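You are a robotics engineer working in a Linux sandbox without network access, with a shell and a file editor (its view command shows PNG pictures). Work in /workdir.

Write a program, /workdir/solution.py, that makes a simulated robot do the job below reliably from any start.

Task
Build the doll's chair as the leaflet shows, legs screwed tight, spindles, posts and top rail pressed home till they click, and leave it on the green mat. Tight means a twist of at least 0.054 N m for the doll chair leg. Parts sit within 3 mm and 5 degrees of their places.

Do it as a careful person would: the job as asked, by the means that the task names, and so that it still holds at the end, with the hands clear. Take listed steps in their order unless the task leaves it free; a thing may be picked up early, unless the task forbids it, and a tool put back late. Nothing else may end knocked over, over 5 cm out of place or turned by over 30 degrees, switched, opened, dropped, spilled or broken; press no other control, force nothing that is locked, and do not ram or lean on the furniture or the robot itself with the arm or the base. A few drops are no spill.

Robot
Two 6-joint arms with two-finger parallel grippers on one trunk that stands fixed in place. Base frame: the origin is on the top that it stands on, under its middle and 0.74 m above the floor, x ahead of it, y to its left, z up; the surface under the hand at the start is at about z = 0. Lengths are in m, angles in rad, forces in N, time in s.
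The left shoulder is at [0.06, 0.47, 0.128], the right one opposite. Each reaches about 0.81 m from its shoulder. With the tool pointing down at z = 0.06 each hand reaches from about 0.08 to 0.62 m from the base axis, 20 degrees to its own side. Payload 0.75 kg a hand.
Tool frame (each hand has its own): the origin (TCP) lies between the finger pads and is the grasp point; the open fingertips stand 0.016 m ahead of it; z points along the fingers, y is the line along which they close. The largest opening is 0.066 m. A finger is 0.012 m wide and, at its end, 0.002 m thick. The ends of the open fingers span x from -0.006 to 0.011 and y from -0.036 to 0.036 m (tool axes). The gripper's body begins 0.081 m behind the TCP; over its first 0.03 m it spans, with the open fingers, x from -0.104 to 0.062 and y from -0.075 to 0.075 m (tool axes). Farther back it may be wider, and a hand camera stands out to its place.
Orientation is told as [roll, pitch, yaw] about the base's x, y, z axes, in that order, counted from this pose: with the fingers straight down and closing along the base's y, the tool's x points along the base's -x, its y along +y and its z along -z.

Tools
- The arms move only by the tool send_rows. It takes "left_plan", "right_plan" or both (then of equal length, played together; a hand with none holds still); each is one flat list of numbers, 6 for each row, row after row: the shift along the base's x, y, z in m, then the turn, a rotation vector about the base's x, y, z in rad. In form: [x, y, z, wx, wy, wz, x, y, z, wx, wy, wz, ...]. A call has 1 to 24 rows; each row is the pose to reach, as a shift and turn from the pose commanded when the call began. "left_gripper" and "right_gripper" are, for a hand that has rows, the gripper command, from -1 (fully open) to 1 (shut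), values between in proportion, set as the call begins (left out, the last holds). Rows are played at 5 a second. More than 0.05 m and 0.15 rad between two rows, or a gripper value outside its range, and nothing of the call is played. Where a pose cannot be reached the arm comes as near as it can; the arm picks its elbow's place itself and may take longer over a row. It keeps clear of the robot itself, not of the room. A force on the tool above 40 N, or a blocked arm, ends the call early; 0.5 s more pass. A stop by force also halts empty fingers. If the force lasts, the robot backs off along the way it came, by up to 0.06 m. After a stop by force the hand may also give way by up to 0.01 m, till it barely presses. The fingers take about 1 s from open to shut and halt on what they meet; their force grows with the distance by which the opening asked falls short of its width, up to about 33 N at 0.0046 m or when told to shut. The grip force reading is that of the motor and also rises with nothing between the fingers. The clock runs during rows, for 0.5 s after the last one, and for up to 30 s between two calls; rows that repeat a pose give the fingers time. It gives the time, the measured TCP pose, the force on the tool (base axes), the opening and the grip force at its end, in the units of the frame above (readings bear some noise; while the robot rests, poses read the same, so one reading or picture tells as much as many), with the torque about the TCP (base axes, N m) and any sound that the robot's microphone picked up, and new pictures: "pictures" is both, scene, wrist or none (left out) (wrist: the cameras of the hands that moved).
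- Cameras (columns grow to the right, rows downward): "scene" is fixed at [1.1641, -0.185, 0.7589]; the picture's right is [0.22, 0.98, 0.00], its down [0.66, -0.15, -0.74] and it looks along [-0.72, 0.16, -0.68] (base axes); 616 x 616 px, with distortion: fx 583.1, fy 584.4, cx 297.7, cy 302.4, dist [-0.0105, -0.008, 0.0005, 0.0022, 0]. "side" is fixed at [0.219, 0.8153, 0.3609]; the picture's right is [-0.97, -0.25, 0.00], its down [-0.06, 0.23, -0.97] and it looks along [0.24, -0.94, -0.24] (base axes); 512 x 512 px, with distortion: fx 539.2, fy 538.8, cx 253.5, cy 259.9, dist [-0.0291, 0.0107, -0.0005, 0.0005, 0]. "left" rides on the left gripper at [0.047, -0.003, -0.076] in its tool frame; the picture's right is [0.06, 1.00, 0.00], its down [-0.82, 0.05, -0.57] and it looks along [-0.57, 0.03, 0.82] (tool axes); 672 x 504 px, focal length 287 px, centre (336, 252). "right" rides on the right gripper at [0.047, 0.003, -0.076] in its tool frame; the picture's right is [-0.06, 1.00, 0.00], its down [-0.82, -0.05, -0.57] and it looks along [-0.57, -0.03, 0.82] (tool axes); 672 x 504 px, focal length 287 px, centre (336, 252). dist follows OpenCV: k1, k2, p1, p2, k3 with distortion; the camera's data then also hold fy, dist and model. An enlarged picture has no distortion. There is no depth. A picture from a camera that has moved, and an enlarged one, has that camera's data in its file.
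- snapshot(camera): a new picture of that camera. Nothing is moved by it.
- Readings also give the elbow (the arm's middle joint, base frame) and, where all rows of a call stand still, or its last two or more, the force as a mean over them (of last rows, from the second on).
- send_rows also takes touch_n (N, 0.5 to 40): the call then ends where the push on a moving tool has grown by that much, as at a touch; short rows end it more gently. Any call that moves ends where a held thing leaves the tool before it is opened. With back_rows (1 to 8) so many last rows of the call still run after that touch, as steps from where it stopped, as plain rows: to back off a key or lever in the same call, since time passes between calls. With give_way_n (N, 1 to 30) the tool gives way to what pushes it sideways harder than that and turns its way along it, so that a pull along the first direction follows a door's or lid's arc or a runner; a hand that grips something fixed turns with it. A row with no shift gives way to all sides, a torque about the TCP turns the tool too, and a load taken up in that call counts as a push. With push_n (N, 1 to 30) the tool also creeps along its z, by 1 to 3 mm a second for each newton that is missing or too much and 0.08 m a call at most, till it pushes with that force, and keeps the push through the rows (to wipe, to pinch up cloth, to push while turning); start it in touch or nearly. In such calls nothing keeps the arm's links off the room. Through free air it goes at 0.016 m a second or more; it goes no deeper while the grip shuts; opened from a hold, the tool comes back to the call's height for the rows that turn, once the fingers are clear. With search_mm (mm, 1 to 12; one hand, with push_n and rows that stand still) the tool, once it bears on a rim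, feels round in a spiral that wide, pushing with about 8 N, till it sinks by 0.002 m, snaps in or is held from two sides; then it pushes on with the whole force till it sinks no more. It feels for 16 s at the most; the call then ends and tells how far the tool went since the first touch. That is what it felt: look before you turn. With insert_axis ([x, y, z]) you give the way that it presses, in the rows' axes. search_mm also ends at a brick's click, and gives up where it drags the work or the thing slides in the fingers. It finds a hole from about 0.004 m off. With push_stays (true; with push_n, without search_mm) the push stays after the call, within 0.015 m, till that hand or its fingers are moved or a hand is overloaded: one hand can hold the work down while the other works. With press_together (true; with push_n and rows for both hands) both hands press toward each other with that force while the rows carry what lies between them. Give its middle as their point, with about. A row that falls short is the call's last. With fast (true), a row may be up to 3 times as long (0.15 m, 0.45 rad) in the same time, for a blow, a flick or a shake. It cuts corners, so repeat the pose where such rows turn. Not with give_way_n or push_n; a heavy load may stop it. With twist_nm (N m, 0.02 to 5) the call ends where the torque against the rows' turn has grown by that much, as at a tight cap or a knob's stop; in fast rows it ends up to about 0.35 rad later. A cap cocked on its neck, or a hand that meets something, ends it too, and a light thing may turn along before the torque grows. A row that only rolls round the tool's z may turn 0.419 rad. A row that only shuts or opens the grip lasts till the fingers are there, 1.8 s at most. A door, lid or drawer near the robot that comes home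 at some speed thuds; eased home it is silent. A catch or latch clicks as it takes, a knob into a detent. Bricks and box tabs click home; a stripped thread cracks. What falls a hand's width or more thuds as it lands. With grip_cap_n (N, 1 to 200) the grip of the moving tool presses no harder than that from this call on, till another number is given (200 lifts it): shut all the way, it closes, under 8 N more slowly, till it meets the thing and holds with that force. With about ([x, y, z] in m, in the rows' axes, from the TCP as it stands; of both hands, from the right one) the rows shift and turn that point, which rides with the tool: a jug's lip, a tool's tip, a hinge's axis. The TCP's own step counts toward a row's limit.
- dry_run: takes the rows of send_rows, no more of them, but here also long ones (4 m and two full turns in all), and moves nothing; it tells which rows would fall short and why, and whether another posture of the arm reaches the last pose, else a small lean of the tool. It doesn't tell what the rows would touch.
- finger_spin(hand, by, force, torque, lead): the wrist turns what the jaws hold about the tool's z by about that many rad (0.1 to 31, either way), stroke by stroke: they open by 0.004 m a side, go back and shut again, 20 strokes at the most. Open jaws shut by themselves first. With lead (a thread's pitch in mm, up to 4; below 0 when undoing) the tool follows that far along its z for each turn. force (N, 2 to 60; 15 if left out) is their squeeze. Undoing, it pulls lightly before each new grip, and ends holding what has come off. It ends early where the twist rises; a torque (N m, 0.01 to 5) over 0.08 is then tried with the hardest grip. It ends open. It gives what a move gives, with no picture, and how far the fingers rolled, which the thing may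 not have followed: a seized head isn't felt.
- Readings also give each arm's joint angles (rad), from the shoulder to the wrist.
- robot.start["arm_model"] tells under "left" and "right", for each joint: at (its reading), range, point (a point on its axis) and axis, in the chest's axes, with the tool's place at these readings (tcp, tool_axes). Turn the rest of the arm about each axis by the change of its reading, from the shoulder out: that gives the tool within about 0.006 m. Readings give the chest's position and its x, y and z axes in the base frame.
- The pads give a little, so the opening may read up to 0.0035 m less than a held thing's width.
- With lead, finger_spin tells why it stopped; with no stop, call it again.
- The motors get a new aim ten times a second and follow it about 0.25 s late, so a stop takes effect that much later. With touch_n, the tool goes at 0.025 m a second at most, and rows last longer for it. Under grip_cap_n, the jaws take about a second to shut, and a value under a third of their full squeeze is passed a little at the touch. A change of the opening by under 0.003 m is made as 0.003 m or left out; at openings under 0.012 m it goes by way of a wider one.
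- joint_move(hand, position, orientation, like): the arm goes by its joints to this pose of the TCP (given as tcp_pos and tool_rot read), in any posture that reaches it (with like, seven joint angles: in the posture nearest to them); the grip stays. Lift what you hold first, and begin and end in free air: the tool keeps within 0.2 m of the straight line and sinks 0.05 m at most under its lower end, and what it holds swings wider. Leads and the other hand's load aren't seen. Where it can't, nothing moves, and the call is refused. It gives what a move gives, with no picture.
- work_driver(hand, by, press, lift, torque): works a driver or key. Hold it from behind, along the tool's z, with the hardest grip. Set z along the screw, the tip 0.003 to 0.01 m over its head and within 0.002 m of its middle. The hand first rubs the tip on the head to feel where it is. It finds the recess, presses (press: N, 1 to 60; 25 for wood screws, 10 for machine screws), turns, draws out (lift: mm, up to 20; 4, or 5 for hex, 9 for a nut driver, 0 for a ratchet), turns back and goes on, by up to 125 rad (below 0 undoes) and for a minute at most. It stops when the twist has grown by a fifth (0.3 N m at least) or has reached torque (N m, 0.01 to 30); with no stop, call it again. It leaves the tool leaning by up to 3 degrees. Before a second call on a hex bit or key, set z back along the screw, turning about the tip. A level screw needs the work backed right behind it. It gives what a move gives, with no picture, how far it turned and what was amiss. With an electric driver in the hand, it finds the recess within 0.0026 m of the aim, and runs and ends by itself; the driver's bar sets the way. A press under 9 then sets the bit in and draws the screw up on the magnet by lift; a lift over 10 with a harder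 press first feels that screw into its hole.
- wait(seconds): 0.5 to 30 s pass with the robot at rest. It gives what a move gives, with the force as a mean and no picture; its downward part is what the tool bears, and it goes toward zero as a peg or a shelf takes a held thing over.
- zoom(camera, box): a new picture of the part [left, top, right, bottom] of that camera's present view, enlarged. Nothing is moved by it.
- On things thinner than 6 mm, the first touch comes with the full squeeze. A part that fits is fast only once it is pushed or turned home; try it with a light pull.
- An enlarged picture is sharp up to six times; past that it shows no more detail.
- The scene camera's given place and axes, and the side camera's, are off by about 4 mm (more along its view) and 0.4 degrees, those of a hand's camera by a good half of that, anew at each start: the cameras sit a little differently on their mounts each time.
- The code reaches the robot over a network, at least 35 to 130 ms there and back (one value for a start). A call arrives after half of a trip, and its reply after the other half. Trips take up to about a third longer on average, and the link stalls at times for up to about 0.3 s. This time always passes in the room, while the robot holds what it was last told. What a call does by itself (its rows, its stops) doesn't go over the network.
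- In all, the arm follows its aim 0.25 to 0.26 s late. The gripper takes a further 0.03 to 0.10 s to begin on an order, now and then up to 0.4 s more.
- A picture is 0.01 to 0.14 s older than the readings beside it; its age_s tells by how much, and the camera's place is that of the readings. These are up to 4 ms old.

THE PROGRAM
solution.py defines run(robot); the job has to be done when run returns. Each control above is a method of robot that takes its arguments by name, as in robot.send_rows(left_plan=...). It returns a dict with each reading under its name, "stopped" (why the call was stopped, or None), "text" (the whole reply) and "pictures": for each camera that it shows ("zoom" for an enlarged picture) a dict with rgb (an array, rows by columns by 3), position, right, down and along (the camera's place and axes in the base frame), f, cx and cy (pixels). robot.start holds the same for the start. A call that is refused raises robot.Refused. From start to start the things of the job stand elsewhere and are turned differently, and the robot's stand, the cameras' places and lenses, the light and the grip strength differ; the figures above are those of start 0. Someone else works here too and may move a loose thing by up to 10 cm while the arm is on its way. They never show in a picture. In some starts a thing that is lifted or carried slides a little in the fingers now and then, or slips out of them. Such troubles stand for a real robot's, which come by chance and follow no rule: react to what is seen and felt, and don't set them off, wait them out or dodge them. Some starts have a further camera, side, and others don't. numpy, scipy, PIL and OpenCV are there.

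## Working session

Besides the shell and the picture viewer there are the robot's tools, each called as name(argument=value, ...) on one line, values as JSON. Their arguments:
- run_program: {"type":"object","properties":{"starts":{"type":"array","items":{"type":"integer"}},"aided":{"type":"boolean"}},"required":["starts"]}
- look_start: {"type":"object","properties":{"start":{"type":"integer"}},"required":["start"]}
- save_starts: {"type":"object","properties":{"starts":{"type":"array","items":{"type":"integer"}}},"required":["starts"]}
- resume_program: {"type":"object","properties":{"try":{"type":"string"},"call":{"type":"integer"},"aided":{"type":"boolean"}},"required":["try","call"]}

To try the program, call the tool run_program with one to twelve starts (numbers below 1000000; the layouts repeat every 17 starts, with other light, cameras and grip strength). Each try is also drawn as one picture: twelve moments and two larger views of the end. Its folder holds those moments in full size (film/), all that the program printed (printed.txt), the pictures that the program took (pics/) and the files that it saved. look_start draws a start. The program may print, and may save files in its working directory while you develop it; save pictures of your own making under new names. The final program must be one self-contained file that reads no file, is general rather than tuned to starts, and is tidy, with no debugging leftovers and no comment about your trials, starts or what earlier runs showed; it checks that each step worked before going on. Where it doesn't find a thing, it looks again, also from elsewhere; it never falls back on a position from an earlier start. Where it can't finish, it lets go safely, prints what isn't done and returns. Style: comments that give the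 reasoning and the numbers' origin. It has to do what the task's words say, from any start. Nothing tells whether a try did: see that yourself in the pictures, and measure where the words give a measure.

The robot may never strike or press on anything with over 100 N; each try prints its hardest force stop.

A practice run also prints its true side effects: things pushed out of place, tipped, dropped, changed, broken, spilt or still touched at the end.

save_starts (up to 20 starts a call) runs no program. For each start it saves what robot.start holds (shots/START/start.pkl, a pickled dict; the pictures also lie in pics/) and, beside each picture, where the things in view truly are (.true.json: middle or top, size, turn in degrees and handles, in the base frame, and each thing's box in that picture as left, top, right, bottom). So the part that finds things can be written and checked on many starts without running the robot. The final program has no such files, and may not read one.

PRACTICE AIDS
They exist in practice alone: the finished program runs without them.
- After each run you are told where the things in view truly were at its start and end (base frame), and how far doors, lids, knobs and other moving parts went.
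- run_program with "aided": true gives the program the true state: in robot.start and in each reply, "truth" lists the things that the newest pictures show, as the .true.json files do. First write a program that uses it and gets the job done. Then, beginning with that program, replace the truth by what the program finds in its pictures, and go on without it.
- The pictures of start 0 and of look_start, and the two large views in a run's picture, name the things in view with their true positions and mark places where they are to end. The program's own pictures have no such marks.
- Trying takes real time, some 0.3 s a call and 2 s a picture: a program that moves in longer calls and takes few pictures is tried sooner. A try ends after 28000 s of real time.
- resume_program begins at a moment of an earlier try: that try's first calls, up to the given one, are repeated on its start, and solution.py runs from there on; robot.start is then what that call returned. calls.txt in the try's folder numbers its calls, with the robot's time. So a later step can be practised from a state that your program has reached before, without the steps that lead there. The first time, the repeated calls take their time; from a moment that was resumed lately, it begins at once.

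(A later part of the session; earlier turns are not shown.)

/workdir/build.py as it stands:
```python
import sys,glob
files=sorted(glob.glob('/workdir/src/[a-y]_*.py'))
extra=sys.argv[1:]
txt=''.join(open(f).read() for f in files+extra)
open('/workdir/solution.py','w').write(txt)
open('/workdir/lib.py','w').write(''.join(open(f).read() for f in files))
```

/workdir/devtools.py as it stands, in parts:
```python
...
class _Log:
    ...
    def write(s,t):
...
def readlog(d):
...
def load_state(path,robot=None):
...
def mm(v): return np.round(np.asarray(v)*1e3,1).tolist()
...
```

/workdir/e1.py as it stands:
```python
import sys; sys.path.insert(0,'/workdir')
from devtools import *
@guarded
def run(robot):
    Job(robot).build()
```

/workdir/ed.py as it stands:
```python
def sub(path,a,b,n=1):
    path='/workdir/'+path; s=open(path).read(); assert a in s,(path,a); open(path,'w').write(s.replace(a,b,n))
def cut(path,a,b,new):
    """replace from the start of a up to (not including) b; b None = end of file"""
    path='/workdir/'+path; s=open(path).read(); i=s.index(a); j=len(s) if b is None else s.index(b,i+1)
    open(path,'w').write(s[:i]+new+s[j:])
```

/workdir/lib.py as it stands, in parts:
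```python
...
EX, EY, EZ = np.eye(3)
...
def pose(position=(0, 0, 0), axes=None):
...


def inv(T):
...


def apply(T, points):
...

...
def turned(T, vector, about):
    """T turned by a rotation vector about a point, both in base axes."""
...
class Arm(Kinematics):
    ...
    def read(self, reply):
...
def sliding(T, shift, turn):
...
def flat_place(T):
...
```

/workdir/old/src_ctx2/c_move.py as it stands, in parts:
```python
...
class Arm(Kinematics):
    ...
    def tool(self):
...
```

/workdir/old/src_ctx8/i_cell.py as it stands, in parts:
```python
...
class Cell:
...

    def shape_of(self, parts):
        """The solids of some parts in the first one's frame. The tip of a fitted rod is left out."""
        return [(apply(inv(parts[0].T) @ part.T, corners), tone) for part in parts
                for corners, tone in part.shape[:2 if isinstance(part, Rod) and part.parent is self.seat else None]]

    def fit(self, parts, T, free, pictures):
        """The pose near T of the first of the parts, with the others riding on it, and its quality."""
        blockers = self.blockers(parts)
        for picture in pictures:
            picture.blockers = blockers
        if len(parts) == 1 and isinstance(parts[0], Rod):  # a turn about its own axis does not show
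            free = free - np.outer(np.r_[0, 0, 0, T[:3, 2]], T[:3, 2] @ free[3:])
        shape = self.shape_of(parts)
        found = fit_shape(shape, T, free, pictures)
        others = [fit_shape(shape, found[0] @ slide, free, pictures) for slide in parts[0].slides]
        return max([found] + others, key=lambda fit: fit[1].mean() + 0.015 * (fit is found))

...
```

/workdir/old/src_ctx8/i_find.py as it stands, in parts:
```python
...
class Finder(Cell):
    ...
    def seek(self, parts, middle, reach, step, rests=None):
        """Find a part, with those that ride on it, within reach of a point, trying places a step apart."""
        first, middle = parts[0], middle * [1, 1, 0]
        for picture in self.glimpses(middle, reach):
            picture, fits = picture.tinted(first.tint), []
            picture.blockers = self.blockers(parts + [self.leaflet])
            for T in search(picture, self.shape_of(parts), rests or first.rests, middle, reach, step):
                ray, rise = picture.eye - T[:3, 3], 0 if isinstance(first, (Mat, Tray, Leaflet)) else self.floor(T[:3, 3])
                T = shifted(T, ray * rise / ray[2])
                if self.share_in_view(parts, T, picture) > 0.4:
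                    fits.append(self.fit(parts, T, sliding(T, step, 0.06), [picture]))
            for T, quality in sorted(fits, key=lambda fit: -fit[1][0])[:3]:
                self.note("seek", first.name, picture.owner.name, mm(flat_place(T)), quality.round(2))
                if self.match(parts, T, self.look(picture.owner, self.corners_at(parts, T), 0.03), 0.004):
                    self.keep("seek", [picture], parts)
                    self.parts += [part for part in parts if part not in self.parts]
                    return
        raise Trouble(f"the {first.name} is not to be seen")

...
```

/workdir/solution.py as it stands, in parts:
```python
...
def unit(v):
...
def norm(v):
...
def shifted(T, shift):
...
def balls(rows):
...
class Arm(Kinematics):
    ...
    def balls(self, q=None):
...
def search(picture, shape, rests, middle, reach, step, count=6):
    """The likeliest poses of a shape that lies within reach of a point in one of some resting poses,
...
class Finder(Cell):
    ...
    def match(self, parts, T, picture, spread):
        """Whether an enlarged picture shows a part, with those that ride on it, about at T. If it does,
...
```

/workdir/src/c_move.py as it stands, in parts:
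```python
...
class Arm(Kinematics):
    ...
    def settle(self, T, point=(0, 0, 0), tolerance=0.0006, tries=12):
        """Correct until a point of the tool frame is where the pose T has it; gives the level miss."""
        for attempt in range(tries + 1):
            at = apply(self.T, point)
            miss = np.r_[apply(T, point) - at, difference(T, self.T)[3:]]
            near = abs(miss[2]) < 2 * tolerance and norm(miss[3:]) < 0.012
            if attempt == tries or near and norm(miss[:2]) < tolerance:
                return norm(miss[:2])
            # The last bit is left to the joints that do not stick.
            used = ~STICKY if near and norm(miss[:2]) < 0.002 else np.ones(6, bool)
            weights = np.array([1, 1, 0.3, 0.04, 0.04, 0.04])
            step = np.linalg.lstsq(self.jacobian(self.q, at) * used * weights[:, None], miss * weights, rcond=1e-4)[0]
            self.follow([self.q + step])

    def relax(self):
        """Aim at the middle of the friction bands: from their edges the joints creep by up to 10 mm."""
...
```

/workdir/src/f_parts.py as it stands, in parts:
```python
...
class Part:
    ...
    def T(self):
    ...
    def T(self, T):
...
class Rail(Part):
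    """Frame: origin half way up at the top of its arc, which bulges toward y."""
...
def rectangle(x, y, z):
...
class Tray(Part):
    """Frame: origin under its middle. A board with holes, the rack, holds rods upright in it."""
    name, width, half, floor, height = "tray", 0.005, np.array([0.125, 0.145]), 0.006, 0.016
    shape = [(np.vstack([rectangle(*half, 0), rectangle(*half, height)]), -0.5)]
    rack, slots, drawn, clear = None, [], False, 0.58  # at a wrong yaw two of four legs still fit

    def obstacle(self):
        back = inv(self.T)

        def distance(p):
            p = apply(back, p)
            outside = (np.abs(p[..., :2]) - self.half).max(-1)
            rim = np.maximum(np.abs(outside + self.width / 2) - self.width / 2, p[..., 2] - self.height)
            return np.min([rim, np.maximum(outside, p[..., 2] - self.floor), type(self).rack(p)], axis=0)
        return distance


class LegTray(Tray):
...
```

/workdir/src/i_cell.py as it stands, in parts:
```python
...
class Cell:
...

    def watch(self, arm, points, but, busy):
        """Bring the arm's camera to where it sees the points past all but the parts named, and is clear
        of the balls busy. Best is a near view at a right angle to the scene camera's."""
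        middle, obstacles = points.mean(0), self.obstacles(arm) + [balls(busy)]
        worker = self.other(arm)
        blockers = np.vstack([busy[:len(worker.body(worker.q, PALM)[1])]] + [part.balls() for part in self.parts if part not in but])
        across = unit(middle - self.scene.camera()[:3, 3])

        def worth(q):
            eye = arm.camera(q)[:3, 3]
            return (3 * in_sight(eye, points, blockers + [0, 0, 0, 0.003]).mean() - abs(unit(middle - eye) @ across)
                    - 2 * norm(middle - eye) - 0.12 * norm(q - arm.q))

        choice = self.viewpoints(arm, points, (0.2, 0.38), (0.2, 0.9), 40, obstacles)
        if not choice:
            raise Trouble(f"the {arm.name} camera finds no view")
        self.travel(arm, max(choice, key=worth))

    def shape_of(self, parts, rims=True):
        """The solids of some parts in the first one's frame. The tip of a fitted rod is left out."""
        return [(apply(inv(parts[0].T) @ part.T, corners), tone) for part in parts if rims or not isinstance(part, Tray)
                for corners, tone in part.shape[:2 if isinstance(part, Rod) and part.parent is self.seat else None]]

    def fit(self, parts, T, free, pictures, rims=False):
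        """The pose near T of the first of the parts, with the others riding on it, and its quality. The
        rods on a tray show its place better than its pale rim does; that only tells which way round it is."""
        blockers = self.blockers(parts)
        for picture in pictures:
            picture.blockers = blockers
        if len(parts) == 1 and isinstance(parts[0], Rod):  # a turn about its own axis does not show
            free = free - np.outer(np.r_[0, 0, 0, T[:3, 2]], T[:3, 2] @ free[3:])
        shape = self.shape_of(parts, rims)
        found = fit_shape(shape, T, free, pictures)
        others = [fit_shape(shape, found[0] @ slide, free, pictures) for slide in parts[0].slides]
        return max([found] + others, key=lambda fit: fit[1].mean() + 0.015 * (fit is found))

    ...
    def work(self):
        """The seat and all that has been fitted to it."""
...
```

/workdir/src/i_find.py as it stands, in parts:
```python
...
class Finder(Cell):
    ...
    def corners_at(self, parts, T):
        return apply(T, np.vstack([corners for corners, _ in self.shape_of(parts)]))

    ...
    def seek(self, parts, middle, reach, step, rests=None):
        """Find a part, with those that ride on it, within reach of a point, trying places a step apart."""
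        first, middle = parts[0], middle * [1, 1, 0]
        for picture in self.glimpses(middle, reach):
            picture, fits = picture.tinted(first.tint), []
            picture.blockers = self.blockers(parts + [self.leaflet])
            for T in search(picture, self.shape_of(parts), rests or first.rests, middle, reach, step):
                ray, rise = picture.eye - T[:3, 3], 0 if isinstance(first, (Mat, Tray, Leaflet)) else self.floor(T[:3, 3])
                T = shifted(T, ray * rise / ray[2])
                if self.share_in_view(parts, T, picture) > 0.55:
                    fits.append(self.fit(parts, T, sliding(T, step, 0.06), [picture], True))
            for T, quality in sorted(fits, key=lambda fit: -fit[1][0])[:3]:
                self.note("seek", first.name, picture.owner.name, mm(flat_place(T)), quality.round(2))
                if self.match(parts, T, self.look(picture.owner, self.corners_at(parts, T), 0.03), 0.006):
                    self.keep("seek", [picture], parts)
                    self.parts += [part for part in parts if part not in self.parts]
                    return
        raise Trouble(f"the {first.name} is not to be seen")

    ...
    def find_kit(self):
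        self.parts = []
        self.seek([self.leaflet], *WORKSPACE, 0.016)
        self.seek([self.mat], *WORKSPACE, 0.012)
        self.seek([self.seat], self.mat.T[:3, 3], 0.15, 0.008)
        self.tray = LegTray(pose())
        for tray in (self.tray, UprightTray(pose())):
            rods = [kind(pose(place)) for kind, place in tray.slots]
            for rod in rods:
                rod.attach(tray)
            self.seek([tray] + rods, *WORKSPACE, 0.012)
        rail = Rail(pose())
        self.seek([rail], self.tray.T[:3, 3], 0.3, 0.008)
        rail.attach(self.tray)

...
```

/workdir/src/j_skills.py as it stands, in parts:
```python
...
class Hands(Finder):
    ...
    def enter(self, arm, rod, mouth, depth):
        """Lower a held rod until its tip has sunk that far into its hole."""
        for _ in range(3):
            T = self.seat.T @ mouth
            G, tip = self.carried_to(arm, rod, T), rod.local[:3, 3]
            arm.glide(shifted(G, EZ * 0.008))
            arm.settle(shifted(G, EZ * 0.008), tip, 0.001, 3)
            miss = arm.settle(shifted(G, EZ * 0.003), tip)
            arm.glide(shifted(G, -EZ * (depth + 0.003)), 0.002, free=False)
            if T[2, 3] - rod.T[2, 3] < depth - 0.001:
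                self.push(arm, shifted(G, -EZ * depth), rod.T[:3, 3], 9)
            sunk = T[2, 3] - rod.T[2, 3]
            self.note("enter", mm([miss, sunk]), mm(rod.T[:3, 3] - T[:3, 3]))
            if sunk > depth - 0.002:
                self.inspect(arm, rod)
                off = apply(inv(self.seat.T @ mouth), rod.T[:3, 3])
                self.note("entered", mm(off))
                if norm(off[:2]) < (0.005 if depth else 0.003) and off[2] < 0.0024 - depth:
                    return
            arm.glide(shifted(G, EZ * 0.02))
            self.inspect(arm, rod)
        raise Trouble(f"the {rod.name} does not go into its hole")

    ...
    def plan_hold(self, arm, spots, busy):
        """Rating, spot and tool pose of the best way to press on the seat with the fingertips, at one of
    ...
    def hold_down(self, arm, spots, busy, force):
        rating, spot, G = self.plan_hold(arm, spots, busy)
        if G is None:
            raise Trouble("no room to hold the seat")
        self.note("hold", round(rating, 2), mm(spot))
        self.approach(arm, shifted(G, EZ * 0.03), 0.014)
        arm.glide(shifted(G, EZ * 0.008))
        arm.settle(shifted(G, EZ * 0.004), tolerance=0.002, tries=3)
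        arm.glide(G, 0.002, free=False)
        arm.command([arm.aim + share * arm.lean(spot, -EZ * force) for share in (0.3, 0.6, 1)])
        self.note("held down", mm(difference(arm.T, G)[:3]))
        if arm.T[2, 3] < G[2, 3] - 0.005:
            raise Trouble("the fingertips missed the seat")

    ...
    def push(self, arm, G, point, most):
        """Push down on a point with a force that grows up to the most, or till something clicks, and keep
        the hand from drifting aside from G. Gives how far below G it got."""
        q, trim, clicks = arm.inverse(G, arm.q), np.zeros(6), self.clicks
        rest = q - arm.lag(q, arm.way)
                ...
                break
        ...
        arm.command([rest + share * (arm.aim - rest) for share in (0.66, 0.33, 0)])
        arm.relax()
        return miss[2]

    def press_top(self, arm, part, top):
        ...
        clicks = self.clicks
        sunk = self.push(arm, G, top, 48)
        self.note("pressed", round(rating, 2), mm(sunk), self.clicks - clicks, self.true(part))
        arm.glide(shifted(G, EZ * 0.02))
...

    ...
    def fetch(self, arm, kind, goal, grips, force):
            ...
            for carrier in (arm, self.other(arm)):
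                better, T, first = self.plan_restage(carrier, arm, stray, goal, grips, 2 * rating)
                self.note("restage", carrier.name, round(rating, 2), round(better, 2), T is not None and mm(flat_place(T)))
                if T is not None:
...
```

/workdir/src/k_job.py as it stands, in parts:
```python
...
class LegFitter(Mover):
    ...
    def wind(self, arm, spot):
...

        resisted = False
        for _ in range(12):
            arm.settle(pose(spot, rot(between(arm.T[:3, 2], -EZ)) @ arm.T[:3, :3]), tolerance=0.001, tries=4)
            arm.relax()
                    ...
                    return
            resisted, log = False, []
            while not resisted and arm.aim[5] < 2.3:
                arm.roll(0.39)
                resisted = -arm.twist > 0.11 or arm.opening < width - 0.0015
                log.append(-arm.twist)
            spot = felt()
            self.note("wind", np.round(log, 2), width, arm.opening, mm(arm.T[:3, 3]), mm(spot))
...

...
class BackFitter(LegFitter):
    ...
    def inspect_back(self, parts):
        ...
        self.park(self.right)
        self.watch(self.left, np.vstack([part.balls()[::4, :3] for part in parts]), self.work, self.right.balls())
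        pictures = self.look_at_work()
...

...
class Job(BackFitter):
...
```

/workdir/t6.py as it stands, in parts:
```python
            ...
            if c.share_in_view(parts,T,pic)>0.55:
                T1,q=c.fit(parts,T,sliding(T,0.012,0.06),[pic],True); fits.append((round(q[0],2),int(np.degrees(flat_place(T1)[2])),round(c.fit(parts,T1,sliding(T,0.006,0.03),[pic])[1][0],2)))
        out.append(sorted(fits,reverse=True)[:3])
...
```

```bash
cd /workdir; python3 - <<'EOF'
from ed import *
sub('src/i_cell.py','''    def shape_of(self, parts, rims=True):
        """The solids of some parts in the first one's frame. The tip of a fitted rod is left out."""
        return [(apply(inv(parts[0].T) @ part.T, corners), tone) for part in parts if rims or not isinstance(part, Tray)
''','''    def shape_of(self, parts):
        """The solids of some parts in the first one's frame. The tip of a fitted rod is left out, and so is
        a tray: its pale rim hardly shows on the table, but its rods do."""
        return [(apply(inv(parts[0].T) @ part.T, corners), tone) for part in parts if not isinstance(part, Tray)
''')
sub('src/i_cell.py','''    def fit(self, parts, T, free, pictures, rims=False):
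        """The pose near T of the first of the parts, with the others riding on it, and its quality. The
        rods on a tray show its place better than its pale rim does; that only tells which way round it is."""''','''    def fit(self, parts, T, free, pictures):
        """The pose near T of the first of the parts, with the others riding on it, and its quality."""''')
sub('src/i_cell.py','self.shape_of(parts, rims)','self.shape_of(parts)')
sub('src/i_find.py','[picture], True))','[picture]))')
sub('src/i_find.py','''        rail = Rail(pose())
        self.seek([rail], self.tray.T[:3, 3], 0.3, 0.008)
''','''        rail, rack = Rail(pose()), np.mean([place for _, place in LegTray.slots], axis=0)
        self.seek([rail], apply(self.tray.T, rack), 0.3, 0.008)
        # The legs look the same both ways round; the tray's free half is where the rail lies.
        if apply(inv(self.tray.T), rail.T[:3, 3])[1] < rack[1]:
            self.tray.T = turned(self.tray.T, EZ * np.pi, apply(self.tray.T, rack))
            self.seek([rail], rail.T[:3, 3], 0.04, 0.006)
''')
sub('src/f_parts.py','''    shape = [(np.vstack([rectangle(*half, 0), rectangle(*half, height)]), -0.5)]''','''    shape = [(np.vstack([rectangle(*half, 0), rectangle(*half, height)]), 1)]''')
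sub('src/f_parts.py','False, 0.58  #','False, 0.62  #')
sub('t6.py',",[pic],True); fits.append((round(q[0],2),int(np.degrees(flat_place(T1)[2])),round(c.fit(parts,T1,sliding(T,0.006,0.03),[pic])[1][0],2)))",",[pic]); fits.append((round(q[0],2),int(np.degrees(flat_place(T1)[2]))))")
sub('t6.py',"03[569]","03[69]")
EOF
python3 build.py; time python3 t6.py
```

```text
036_start1 [[(0.83, 149), (0.83, -30), (0.58, -130)], [(0.81, 128), (0.8, 128), (0.55, -19)]]
036_start12 [[(0.8, 141), (0.8, -38), (0.62, 41)], [(0.79, 134), (0.55, -50), (0.47, -31)]]
036_start14 [[(0.81, -36), (0.62, -136), (0.61, 43)], [(0.78, 132), (0.78, 132), (0.54, -52)]]
036_start15 [[(0.85, 137), (0.85, -42), (0.61, -42)], [(0.78, 128), (0.78, 128), (0.51, 130)]]
036_start16 [[(0.87, 140), (0.87, -39), (0.54, 37)], [(0.8, 132), (0.58, -47), (0.55, -52)]]
036_start17 [[(0.88, 139), (0.88, -40), (0.56, -112)], [(0.77, 145), (0.77, 145), (0.56, -34)]]
036_start2 [[(0.86, 136), (0.86, -43), (0.86, -43)], [(0.79, 129), (0.79, 129), (0.58, -52)]]
036_start27 [[(0.85, 145), (0.85, -34), (0.53, -134)], [(0.8, 135), (0.8, 135), (0.53, 133)]]
036_start5 [[(0.84, 130), (0.84, -49), (0.57, -149)], [(0.79, 132), (0.79, 132), (0.49, -40)]]
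036_start6 [[(0.84, 131), (0.84, -49), (0.5, 56)], [(0.8, 133), (0.58, -133), (0.51, 32)]]
036_start8 [[(0.82, 143), (0.82, -36), (0.49, -136)], [(0.79, 128), (0.61, -17), (0.49, -44)]]
039_start0 [[(0.82, 139), (0.82, -40), (0.6, 50)], [(0.77, 145), (0.57, -36), (0.53, -28)]]
039_start1 [[(0.83, 149), (0.83, -30), (0.58, -130)], [(0.81, 128), (0.8, 128), (0.55, -19)]]
039_start10 [[(0.87, 145), (0.87, -34), (0.44, -134)], [(0.78, 135), (0.77, 135), (0.51, 132)]]
039_start16 [[(0.87, 140), (0.87, -39), (0.54, 37)], [(0.8, 132), (0.58, -47), (0.55, -52)]]
039_start3 [[(0.82, 135), (0.82, -43), (0.65, 35)], [(0.78, 127), (0.78, 127), (0.54, 150)]]
039_start6 [[(0.84, 131), (0.84, -49), (0.5, 56)], [(0.8, 133), (0.58, -133), (0.51, 32)]]
real	1m21.197s
user	1m20.845s
sys	0m0.532s
```

```bash
cd /workdir; sed -i 's/False, 0.62  #/False, 0.6  #/' src/f_parts.py; python3 build.py; ls runs | tail -12; grep -v ">>" runs/038*/notes.txt | cut -c1-150 | head -50
```

```text
036_start27
036_start5
036_start6
036_start8
037_start14
038_start14
039_start0
039_start1
039_start10
039_start16
039_start3
039_start6
[0 1555s] == fitting the top rail
[5 1566s] work [-0.2, -0.3, 0.0, 0.0, 0.0, -0.1] 0.69 0
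[5 1566s] discs 0 [0.0, 0.0, 0.0]
[5 1566s] back spindle -0.1 [0.1, 0.4] [0.84 0.9 ]
[5 1566s] back spindle -0.4 [-0.3, 0.1] [0.85 0.83]
[5 1566s] back spindle -0.2 [-0.2, 0.1] [0.84 0.8 ]
[5 1566s] back spindle -0.1 [-0.1, 0.1] [0.85 0.83]
[5 1566s] back post -0.2 [6.2, -1.8] [0.76 0.85]
[5 1566s] back spindle -0.2 [-0.5, -0.6] [0.81 0.84]
[5 1566s] back post -0.1 [0.3, 0.9] [0.75 0.64]
[5 1566s] straighten 1.0
[23 1595s] work [0.2, 0.7, 0.0, 0.0, 0.0, 2.2] 0.77 0
[23 1595s] discs 0 [0.0, 0.0, 0.0]
[23 1595s] back spindle -0.2 [0.2, 0.3] [0.83 0.81]
[23 1595s] back spindle -0.4 [-0.2, 0.1] [0.85 0.84]
[23 1595s] back spindle -0.3 [-0.2, 0.2] [0.84 0.78]
[23 1595s] back spindle -0.2 [-0.1, 0.2] [0.85 0.8 ]
[23 1595s] back post -0.1 [1.5, -4.2] [0.64 0.82]
[23 1595s] back spindle -0.2 [-0.6, 0.1] [0.75 0.81]
[23 1595s] back post -0.0 [0.3, 0.8] [0.76 0.71]
[23 1595s] straighten 1.0
[45 1634s] work [1.1, 1.0, 0.0, 0.0, 0.0, -7.8] 0.73 0
[45 1634s] discs 0 [0.0, 0.0, 0.0]
[45 1634s] back spindle 0.1 [0.5, -0.0] [0.82 0.57]
[45 1634s] back spindle -1.2 [1.5, -1.8] [0.84 0.69]
[45 1634s] back spindle -0.0 [0.2, -0.1] [0.84 0.77]
[45 1634s] back spindle -0.1 [0.4, -0.4] [0.85 0.71]
[45 1634s] back post -2.0 [-0.2, -0.2] [0.66 0.76]
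[45 1634s] back spindle -1.0 [1.3, -2.2] [0.77 0.55]
[45 1634s] back post -0.0 [-0.1, 1.0] [0.74 0.78]
[45 1634s] straighten 0.15
[62 1667s] straighten 0.31
[79 1700s] match rail scene [0.0, 0.0, 0.0, 0.0, 0.0, -0.1] [0.77]
[79 1700s] fetch rail 0.58
[82 1704s] pick rail [4.4, 0.7, 6.5, 2.3, -0.5, 3.7] [0.58 0.65]
[95 1729s] work [0.2, 0.4, 0.0, 0.0, 0.0, -7.3] 0.72 0
[95 1729s] discs 0 [0.0, 0.0, 0.0]
[96 1729s] held [1.3, 1.6, 0.2, -1.3, -7.3, 72.9] [0.76 0.65 0.52]
[102 1738s] push 3 [0.3, -0.5, -0.3, -5.5, 0.7, -0.6] [1.6 4.1 0. ]
[103 1739s] push 6 [2.4, 0.3, 0.6, 5.6, -7.3, -3.5] [-1.5 -4.1 -3.6]
[104 1740s] push 9 [2.1, 0.1, 1.1, 4.3, -4.6, -3.5] [2.4 5.5 6. ]
[106 1741s] enter [0.5, 5.0] [-1.8, 0.9, -5.0]
[108 1741s] work [-1.5, 0.3, 0.0, 0.0, 0.0, 17.6] 0.8 0
[108 1741s] discs 0 [0.0, 0.0, 0.0]
[109 1741s] held [-0.5, -0.2, -0.2, -0.5, -3.2, 7.2] [0.68 0.59 0.52]
[109 1741s] entered [0.6, 0.8, -5.3]
[113 1747s] ([0.387, -0.012, 0.274], 34.0, 0, [0.259, 0.289])
[117 1753s] push 3 [0.8, 1.3, -1.1, 2.4, 7.5, -2.8] [0.1 1.7 4.9]
[118 1753s] push 6 [1.1, 1.5, -1.0, -4.4, 0.1, -1.1] [0.7 1.2 8.6]
[119 1754s] push 9 [0.8, 1.8, -1.0, -0.7, -3.9, 5.5] [-1.6 -3.2  8.4]
```

```bash
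cd /workdir; ls runs/038_start14/*.jpg | tr '\n' ' '; rm -f view/a.png; python3 mont.py view/a.png 1 1 runs/038_start14/k0023_work.jpg runs/038_start14/k0045_work.jpg; python3 - <<'EOF'
from devtools import *
L=readlog('038_start14'); c=load_state('036_start14/s1128'); a=c.left
T0=None
for i,x in enumerate(L[:42]):
    a.read(x[2])
    if x[0]=='send_rows' and 'left_plan' in x[1]:
        T=inv(c.seat.T)@a.T
        print(i,len(x[1]['left_plan'])//6,x[1].get('left_gripper',''),mm(T[:3,3]),T[:3,1].round(2),T[:3,2].round(2),a.opening,a.force)
EOF
```

```text
runs/038_start14/k0005_work.jpg runs/038_start14/k0023_work.jpg runs/038_start14/k0045_work.jpg runs/038_start14/k0082_pick.jpg runs/038_start14/k0096_inspect.jpg runs/038_start14/k0109_inspect.jpg runs/038_start14/k0130_work.jpg 2 24  [65.5, 100.4, 133.8] [ 0.97  0.24 -0.06] [ 0.06 -0.46 -0.88] 0.0 [ 7.9 -9.1  4.6]
3 6  [14.8, 125.3, 177.9] [0.98 0.19 0.03] [ 0.13 -0.51 -0.85] 0.0 [ 0.9 -1.5 -2.3]
6 15 0.4696969696969697 [106.0, 73.9, 146.3] [ 0.77 -0.64 -0.04] [-0.56 -0.64 -0.52] 0.0172 [-0.9  0.   1.1]
7 10  [82.0, 49.6, 126.4] [ 0.76 -0.65 -0.05] [-0.57 -0.63 -0.52] 0.0172 [-4.3  3.6 -0.4]
8 7  [75.4, 41.1, 115.8] [ 0.76 -0.64 -0.05] [-0.57 -0.63 -0.52] 0.0172 [-9.2  5.9 -2.9]
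9 1  [75.2, 41.2, 116.0] [ 0.76 -0.65 -0.05] [-0.57 -0.63 -0.52] 0.0172 [-2.9  1.8 -2.2]
10 6 1.0 [75.1, 40.8, 116.1] [ 0.76 -0.64 -0.05] [-0.57 -0.64 -0.52] 0.0113 [-3.8  1.5  0. ]
11 6  [71.2, 41.2, 116.3] [ 0.77 -0.64 -0.  ] [-0.54 -0.65 -0.54] 0.0113 [11.7 -6.9  1.3]
12 3  [70.8, 41.1, 116.3] [ 0.77 -0.64  0.  ] [-0.54 -0.65 -0.54] 0.0113 [ 3.2 -1.9 -0.2]
13 3  [70.3, 43.0, 116.6] [ 0.77 -0.64 -0.  ] [-0.54 -0.64 -0.54] 0.0109 [ 2.7 -1.2 -0.5]
14 3  [70.0, 42.6, 116.7] [ 0.77 -0.64  0.  ] [-0.54 -0.64 -0.55] 0.0109 [ 8.5 -6.4 -0.1]
15 3  [69.9, 43.0, 116.6] [ 0.77 -0.64  0.  ] [-0.54 -0.65 -0.55] 0.0109 [ 7.1 -4.8  0.6]
16 3  [69.7, 43.1, 116.7] [ 0.77 -0.64  0.  ] [-0.54 -0.64 -0.55] 0.0109 [-1.5  1.9 -2.5]
17 1  [69.5, 42.5, 117.0] [ 0.77 -0.64  0.  ] [-0.53 -0.64 -0.55] 0.0109 [ 2.9 -0.6 -0.4]
18 4 0.4878787878787879 [67.5, 42.3, 116.9] [ 0.77 -0.64  0.  ] [-0.54 -0.64 -0.55] 0.0172 [ 2.7 -1.3 -1. ]
19 10  [93.5, 72.5, 142.7] [ 0.77 -0.64  0.  ] [-0.54 -0.64 -0.54] 0.0172 [ 2.4 -1.6 -1.7]
21 16  [-14.9, 103.9, 176.5] [ 0.99 -0.09 -0.05] [-0.09 -0.53 -0.84] 0.0172 [ 1.3 -1.1  3.7]
24 24 0.4696969696969697 [117.7, 74.5, 124.9] [ 0.64 -0.76  0.05] [-0.64 -0.57 -0.51] 0.0172 [-3.6  1.7  0.2]
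25 5 0.4696969696969697 [107.6, 67.8, 136.6] [ 0.64 -0.77 -0.03] [-0.72 -0.58 -0.38] 0.0172 [0.1 0.2 1.8]
26 9  [83.8, 49.0, 119.1] [ 0.64 -0.77 -0.04] [-0.72 -0.58 -0.37] 0.0172 [ 1.4 -1.3  2. ]
27 3  [83.0, 48.1, 119.3] [ 0.64 -0.77 -0.04] [-0.72 -0.58 -0.37] 0.0172 [-9.7  5.  -2.7]
28 3  [81.9, 46.4, 120.1] [ 0.64 -0.76 -0.04] [-0.72 -0.59 -0.37] 0.0172 [-6.7  4.2 -2.1]
29 6  [72.9, 39.0, 120.6] [ 0.64 -0.77 -0.03] [-0.72 -0.59 -0.37] 0.0172 [-6.2  3.8  1. ]
30 1  [72.9, 38.7, 120.2] [ 0.64 -0.77 -0.03] [-0.72 -0.59 -0.37] 0.0172 [-2.2  0.9 -2.3]
31 6 1.0 [72.8, 38.8, 120.4] [ 0.64 -0.77 -0.02] [-0.72 -0.59 -0.37] 0.0109 [-2.5  0.6 -0.1]
32 4  [70.7, 42.2, 120.6] [ 0.64 -0.77  0.01] [-0.71 -0.6  -0.37] 0.0109 [13.2 -7.9  0.1]
33 3  [70.7, 42.3, 120.7] [ 0.64 -0.77  0.01] [-0.71 -0.6  -0.37] 0.0109 [ 8.3 -6.4  0.4]
34 3  [70.6, 42.5, 120.8] [ 0.64 -0.77  0.01] [-0.71 -0.6  -0.37] 0.0109 [ 4.5 -4.1 -0.3]
35 3  [70.6, 42.7, 120.8] [ 0.64 -0.77  0.01] [-0.71 -0.6  -0.37] 0.0109 [ 7.9 -7.  -0.6]
36 3  [70.4, 42.9, 121.7] [ 0.64 -0.77  0.01] [-0.71 -0.59 -0.37] 0.0109 [-4.2  0.8 -3.9]
37 3  [72.4, 42.9, 120.4] [ 0.64 -0.77  0.01] [-0.71 -0.6  -0.36] 0.0109 [13.7 -8.7  0.5]
38 1  [72.6, 42.2, 120.3] [ 0.65 -0.76  0.01] [-0.71 -0.61 -0.36] 0.0109 [ 4.6 -2.   0.2]
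39 4 0.4878787878787879 [72.5, 42.3, 120.6] [ 0.64 -0.76  0.01] [-0.71 -0.6  -0.36] 0.0172 [-1.5  0.  -2.2]
40 10  [109.1, 72.8, 140.9] [ 0.65 -0.76  0.01] [-0.71 -0.61 -0.36] 0.0172 [ 5.2 -3.1 -1.5]
```

View /workdir/view/a.png

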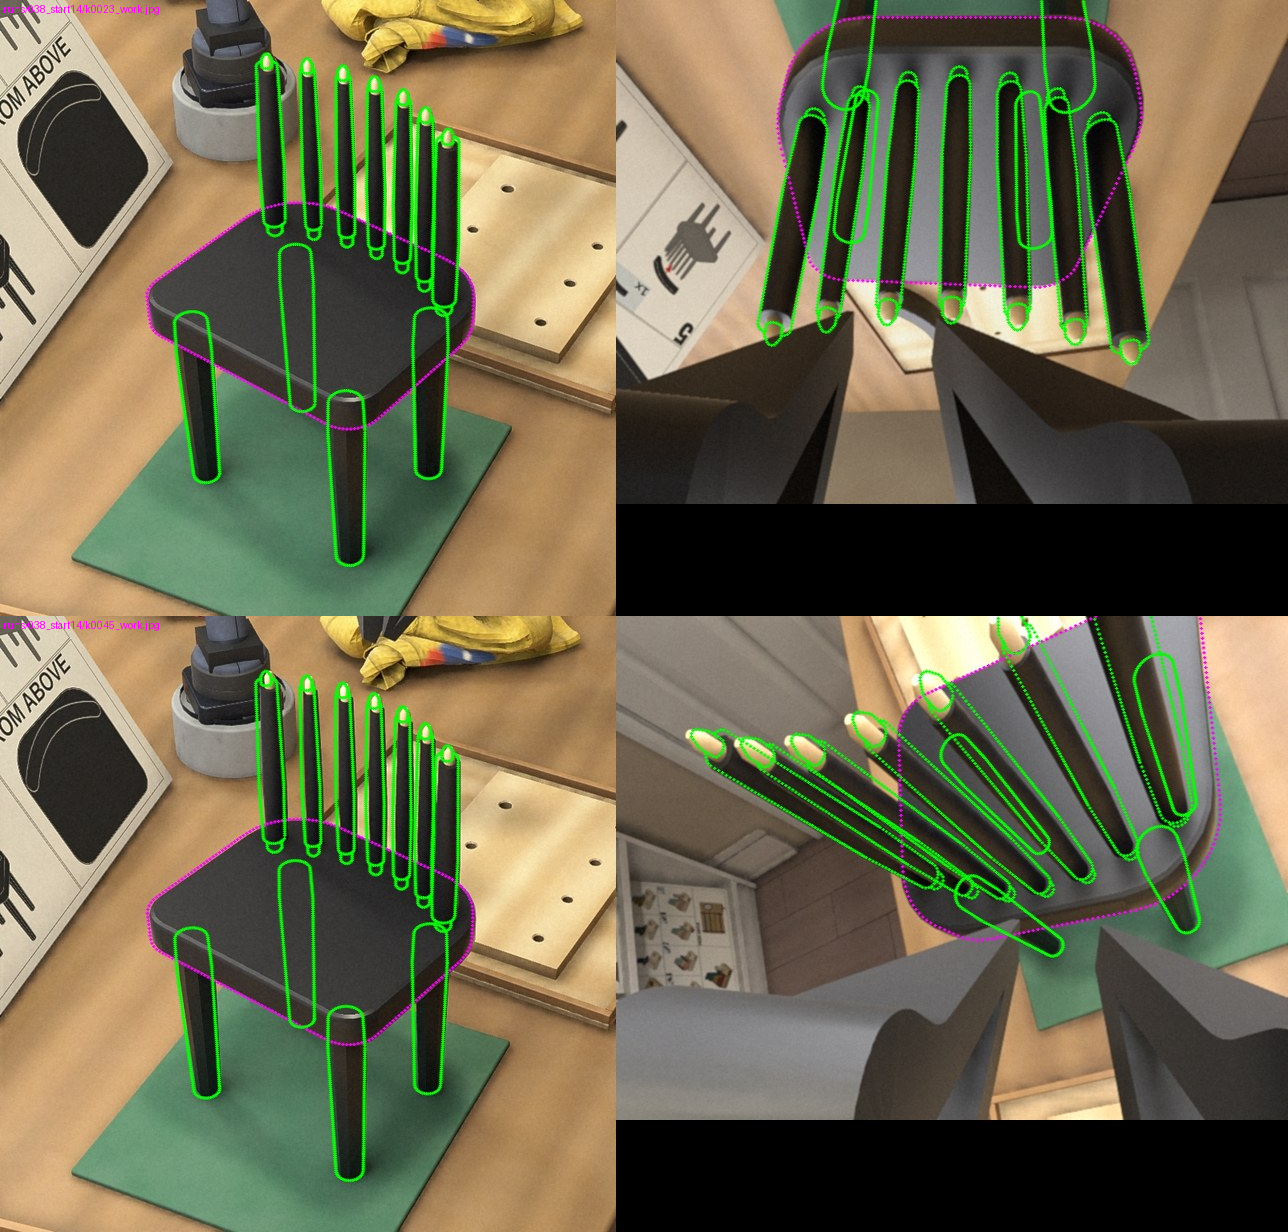

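```bash
cd /workdir; python3 - <<'EOF'
from ed import *
sub('src/i_cell.py','''    def watch(self, arm, points, but, busy):
        """Bring the arm's camera to where it sees the points past all but the parts named, and is clear
        of the balls busy. Best is a near view at a right angle to the scene camera's."""''','''    def watch(self, arm, points, but, busy, row=np.zeros(3)):
        """Bring the arm's camera to where it sees the points past all but the parts named, and is clear
        of the balls busy. Best is a near view at a right angle to the scene camera's, and to the direction
        in which things stand in a row."""''')
sub('src/i_cell.py','''- 2 * norm(middle - eye) - 0.12 * norm(q - arm.q))''','''- 4 * abs(unit(middle - eye) @ row) - 2 * norm(middle - eye) - 0.12 * norm(q - arm.q))''')
sub('src/k_job.py','''        self.watch(self.left, np.vstack([part.balls()[::4, :3] for part in parts]), self.work, self.right.balls())''','''        points = np.vstack([part.balls()[:, :3] for part in parts])[::2]
        self.watch(self.left, points, self.work, self.right.balls(), self.seat.T[:3, 0])''')
EOF
cat > final.py <<'EOF'
"""build the stripped solution.py"""
import glob,re,ast
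txt=open('/workdir/src/_head.txt').read()+''.join(open(f).read() for f in sorted(glob.glob('/workdir/src/[a-y]_*.py')))
out=[l for l in txt.split('\n') if not re.match(r'\s*self\.(note|keep|checkpoint|mishap)\(',l) and not l.endswith('#dev')]
txt='\n'.join(out); tree=ast.parse(txt)
open('/workdir/solution.py','w').write(txt)
names=[n.id for n in ast.walk(tree) if isinstance(n,ast.Name) and isinstance(n.ctx,ast.Load)]+[n.attr for n in ast.walk(tree) if isinstance(n,ast.Attribute) and isinstance(n.ctx,ast.Load)]
for f in ast.walk(tree):
    if isinstance(f,(ast.FunctionDef,ast.ClassDef)) and f.name not in names and f.name not in('run','__init__'): print('unused def',f.name)
    if isinstance(f,ast.FunctionDef):
        loads={n.id for n in ast.walk(f) if isinstance(n,ast.Name) and isinstance(n.ctx,ast.Load)}
        for n in ast.walk(f):
            if isinstance(n,ast.Name) and isinstance(n.ctx,ast.Store) and n.id not in loads and n.id!='_': print('unused var',f.name,n.id,n.lineno)
        for a in f.args.args:
            if a.arg not in loads and a.arg!='self': print('unused arg',f.name,a.arg)
for n in tree.body:
    if isinstance(n,ast.Assign):
        for m in ast.walk(n):
            if isinstance(m,ast.Name) and isinstance(m.ctx,ast.Store) and m.id not in names: print('unused const',m.id)
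for i,l in enumerate(out):
    if re.search(r'\bmm\(|self\.true\(|truth',l): print('leftover',i+1,l)
print(len(out),'lines;',sum(len(l)>120 for l in out),'over 120, longest',max(map(len,out)))
EOF
cat > src/_head.txt <<'EOF'
"""Builds the doll's chair: four legs are screwed into the upturned seat, the stool is stood up on the mat,
then the five spindles, the two corner posts and the top rail are pressed home, in the leaflet's order.

- Things are found by fitting models of their outlines to the edges in the pictures.
- The motors' readings are millimetres and degrees off, so both arms and all cameras are first calibrated
  on the seat's brass inserts.
- The joints are soft and stick. Moves are planned in joint space, with a model of that lag, and a force is
  made by aiming past a contact by as much as the joints give.
- Job.next_step picks each step from what is known of the work. A step that fails its check raises Trouble;
  the hands are then freed, everything is looked at anew and the job goes on from what is seen.

Units are m, rad and N. A pose is a 4 x 4 matrix in the base frame: T for a part, G for the tool.
"""
EOF
python3 final.py
```

```text
unused arg stance given
unused arg camera q
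unused var seek quality 1322
unused var enter miss 1574
unused var hold_down rating 1608
unused var press_top sunk 1654
unused var fetch better 1708
2303 lines; 30 over 120, longest 141
```

```bash
cd /workdir; python3 - <<'EOF'
from ed import *
sub('src/i_find.py','''            for T, quality in sorted(fits, key=lambda fit: -fit[1][0])[:3]:
                self.note("seek", first.name, picture.owner.name, mm(flat_place(T)), quality.round(2))''','''            for T, _ in sorted(fits, key=lambda fit: -fit[1][0])[:3]:
                self.note("seek", first.name, picture.owner.name, mm(flat_place(T)), _.round(2))''')
sub('src/j_skills.py','miss = arm.settle(shifted(G, EZ * 0.003), tip)','arm.settle(shifted(G, EZ * 0.003), tip)\n            self.note("above", mm(rod.T[:3, 3] - T[:3, 3]))')
sub('src/j_skills.py','mm([miss, sunk])','mm(sunk)')
sub('src/j_skills.py','''rating, spot, G = self.plan_hold(arm, spots, busy)''','''_, spot, G = self.plan_hold(arm, spots, busy)''')
sub('src/j_skills.py','''self.note("hold", round(rating, 2), mm(spot))''','''self.note("hold", round(_, 2), mm(spot))''')
sub('src/j_skills.py','''sunk = self.push(arm, G, top, 48)''','''self.push(arm, G, top, 48)''')
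sub('src/j_skills.py','''round(rating, 2), mm(sunk), self.clicks''','''round(rating, 2), self.clicks''')
sub('src/j_skills.py','''from G. Gives how far below G it got."""''','''from G."""''')
sub('src/j_skills.py','''        arm.relax()
        return miss[2]
''','''        arm.relax()
''')
sub('src/j_skills.py','''better, T, first = self.plan_restage''','''_, T, first = self.plan_restage''')
sub('src/j_skills.py','''round(better, 2)''','''round(_, 2)''')
sub('src/b_arm.py','''where the pose T has it; gives the level miss."""''','''where the pose T has it."""''') if False else None
sub('src/c_move.py','''where the pose T has it; gives the level miss."""''','''where the pose T has it."""''') if 'gives the level miss' in open('src/c_move.py').read() else sub('src/b_arm.py','''where the pose T has it; gives the level miss."""''','''where the pose T has it."""''')
for f in ('src/b_arm.py','src/c_move.py'):
    if 'return norm(miss[:2])' in open(f).read(): sub(f,'return norm(miss[:2])','return')
sub('src/k_job.py','''            resisted, log = False, []
''','''            resisted = False
            log = []  #dev
''')
sub('src/k_job.py','log.append(-arm.twist)\n','log.append(-arm.twist)  #dev\n')
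EOF
grep -n "= arm.settle\|= self.push\|= self.settle" src/*.py; python3 final.py; python3 build.py && cp e1.py solution.py
```

```text
unused arg stance given
unused arg camera q
2301 lines; 30 over 120, longest 141
```

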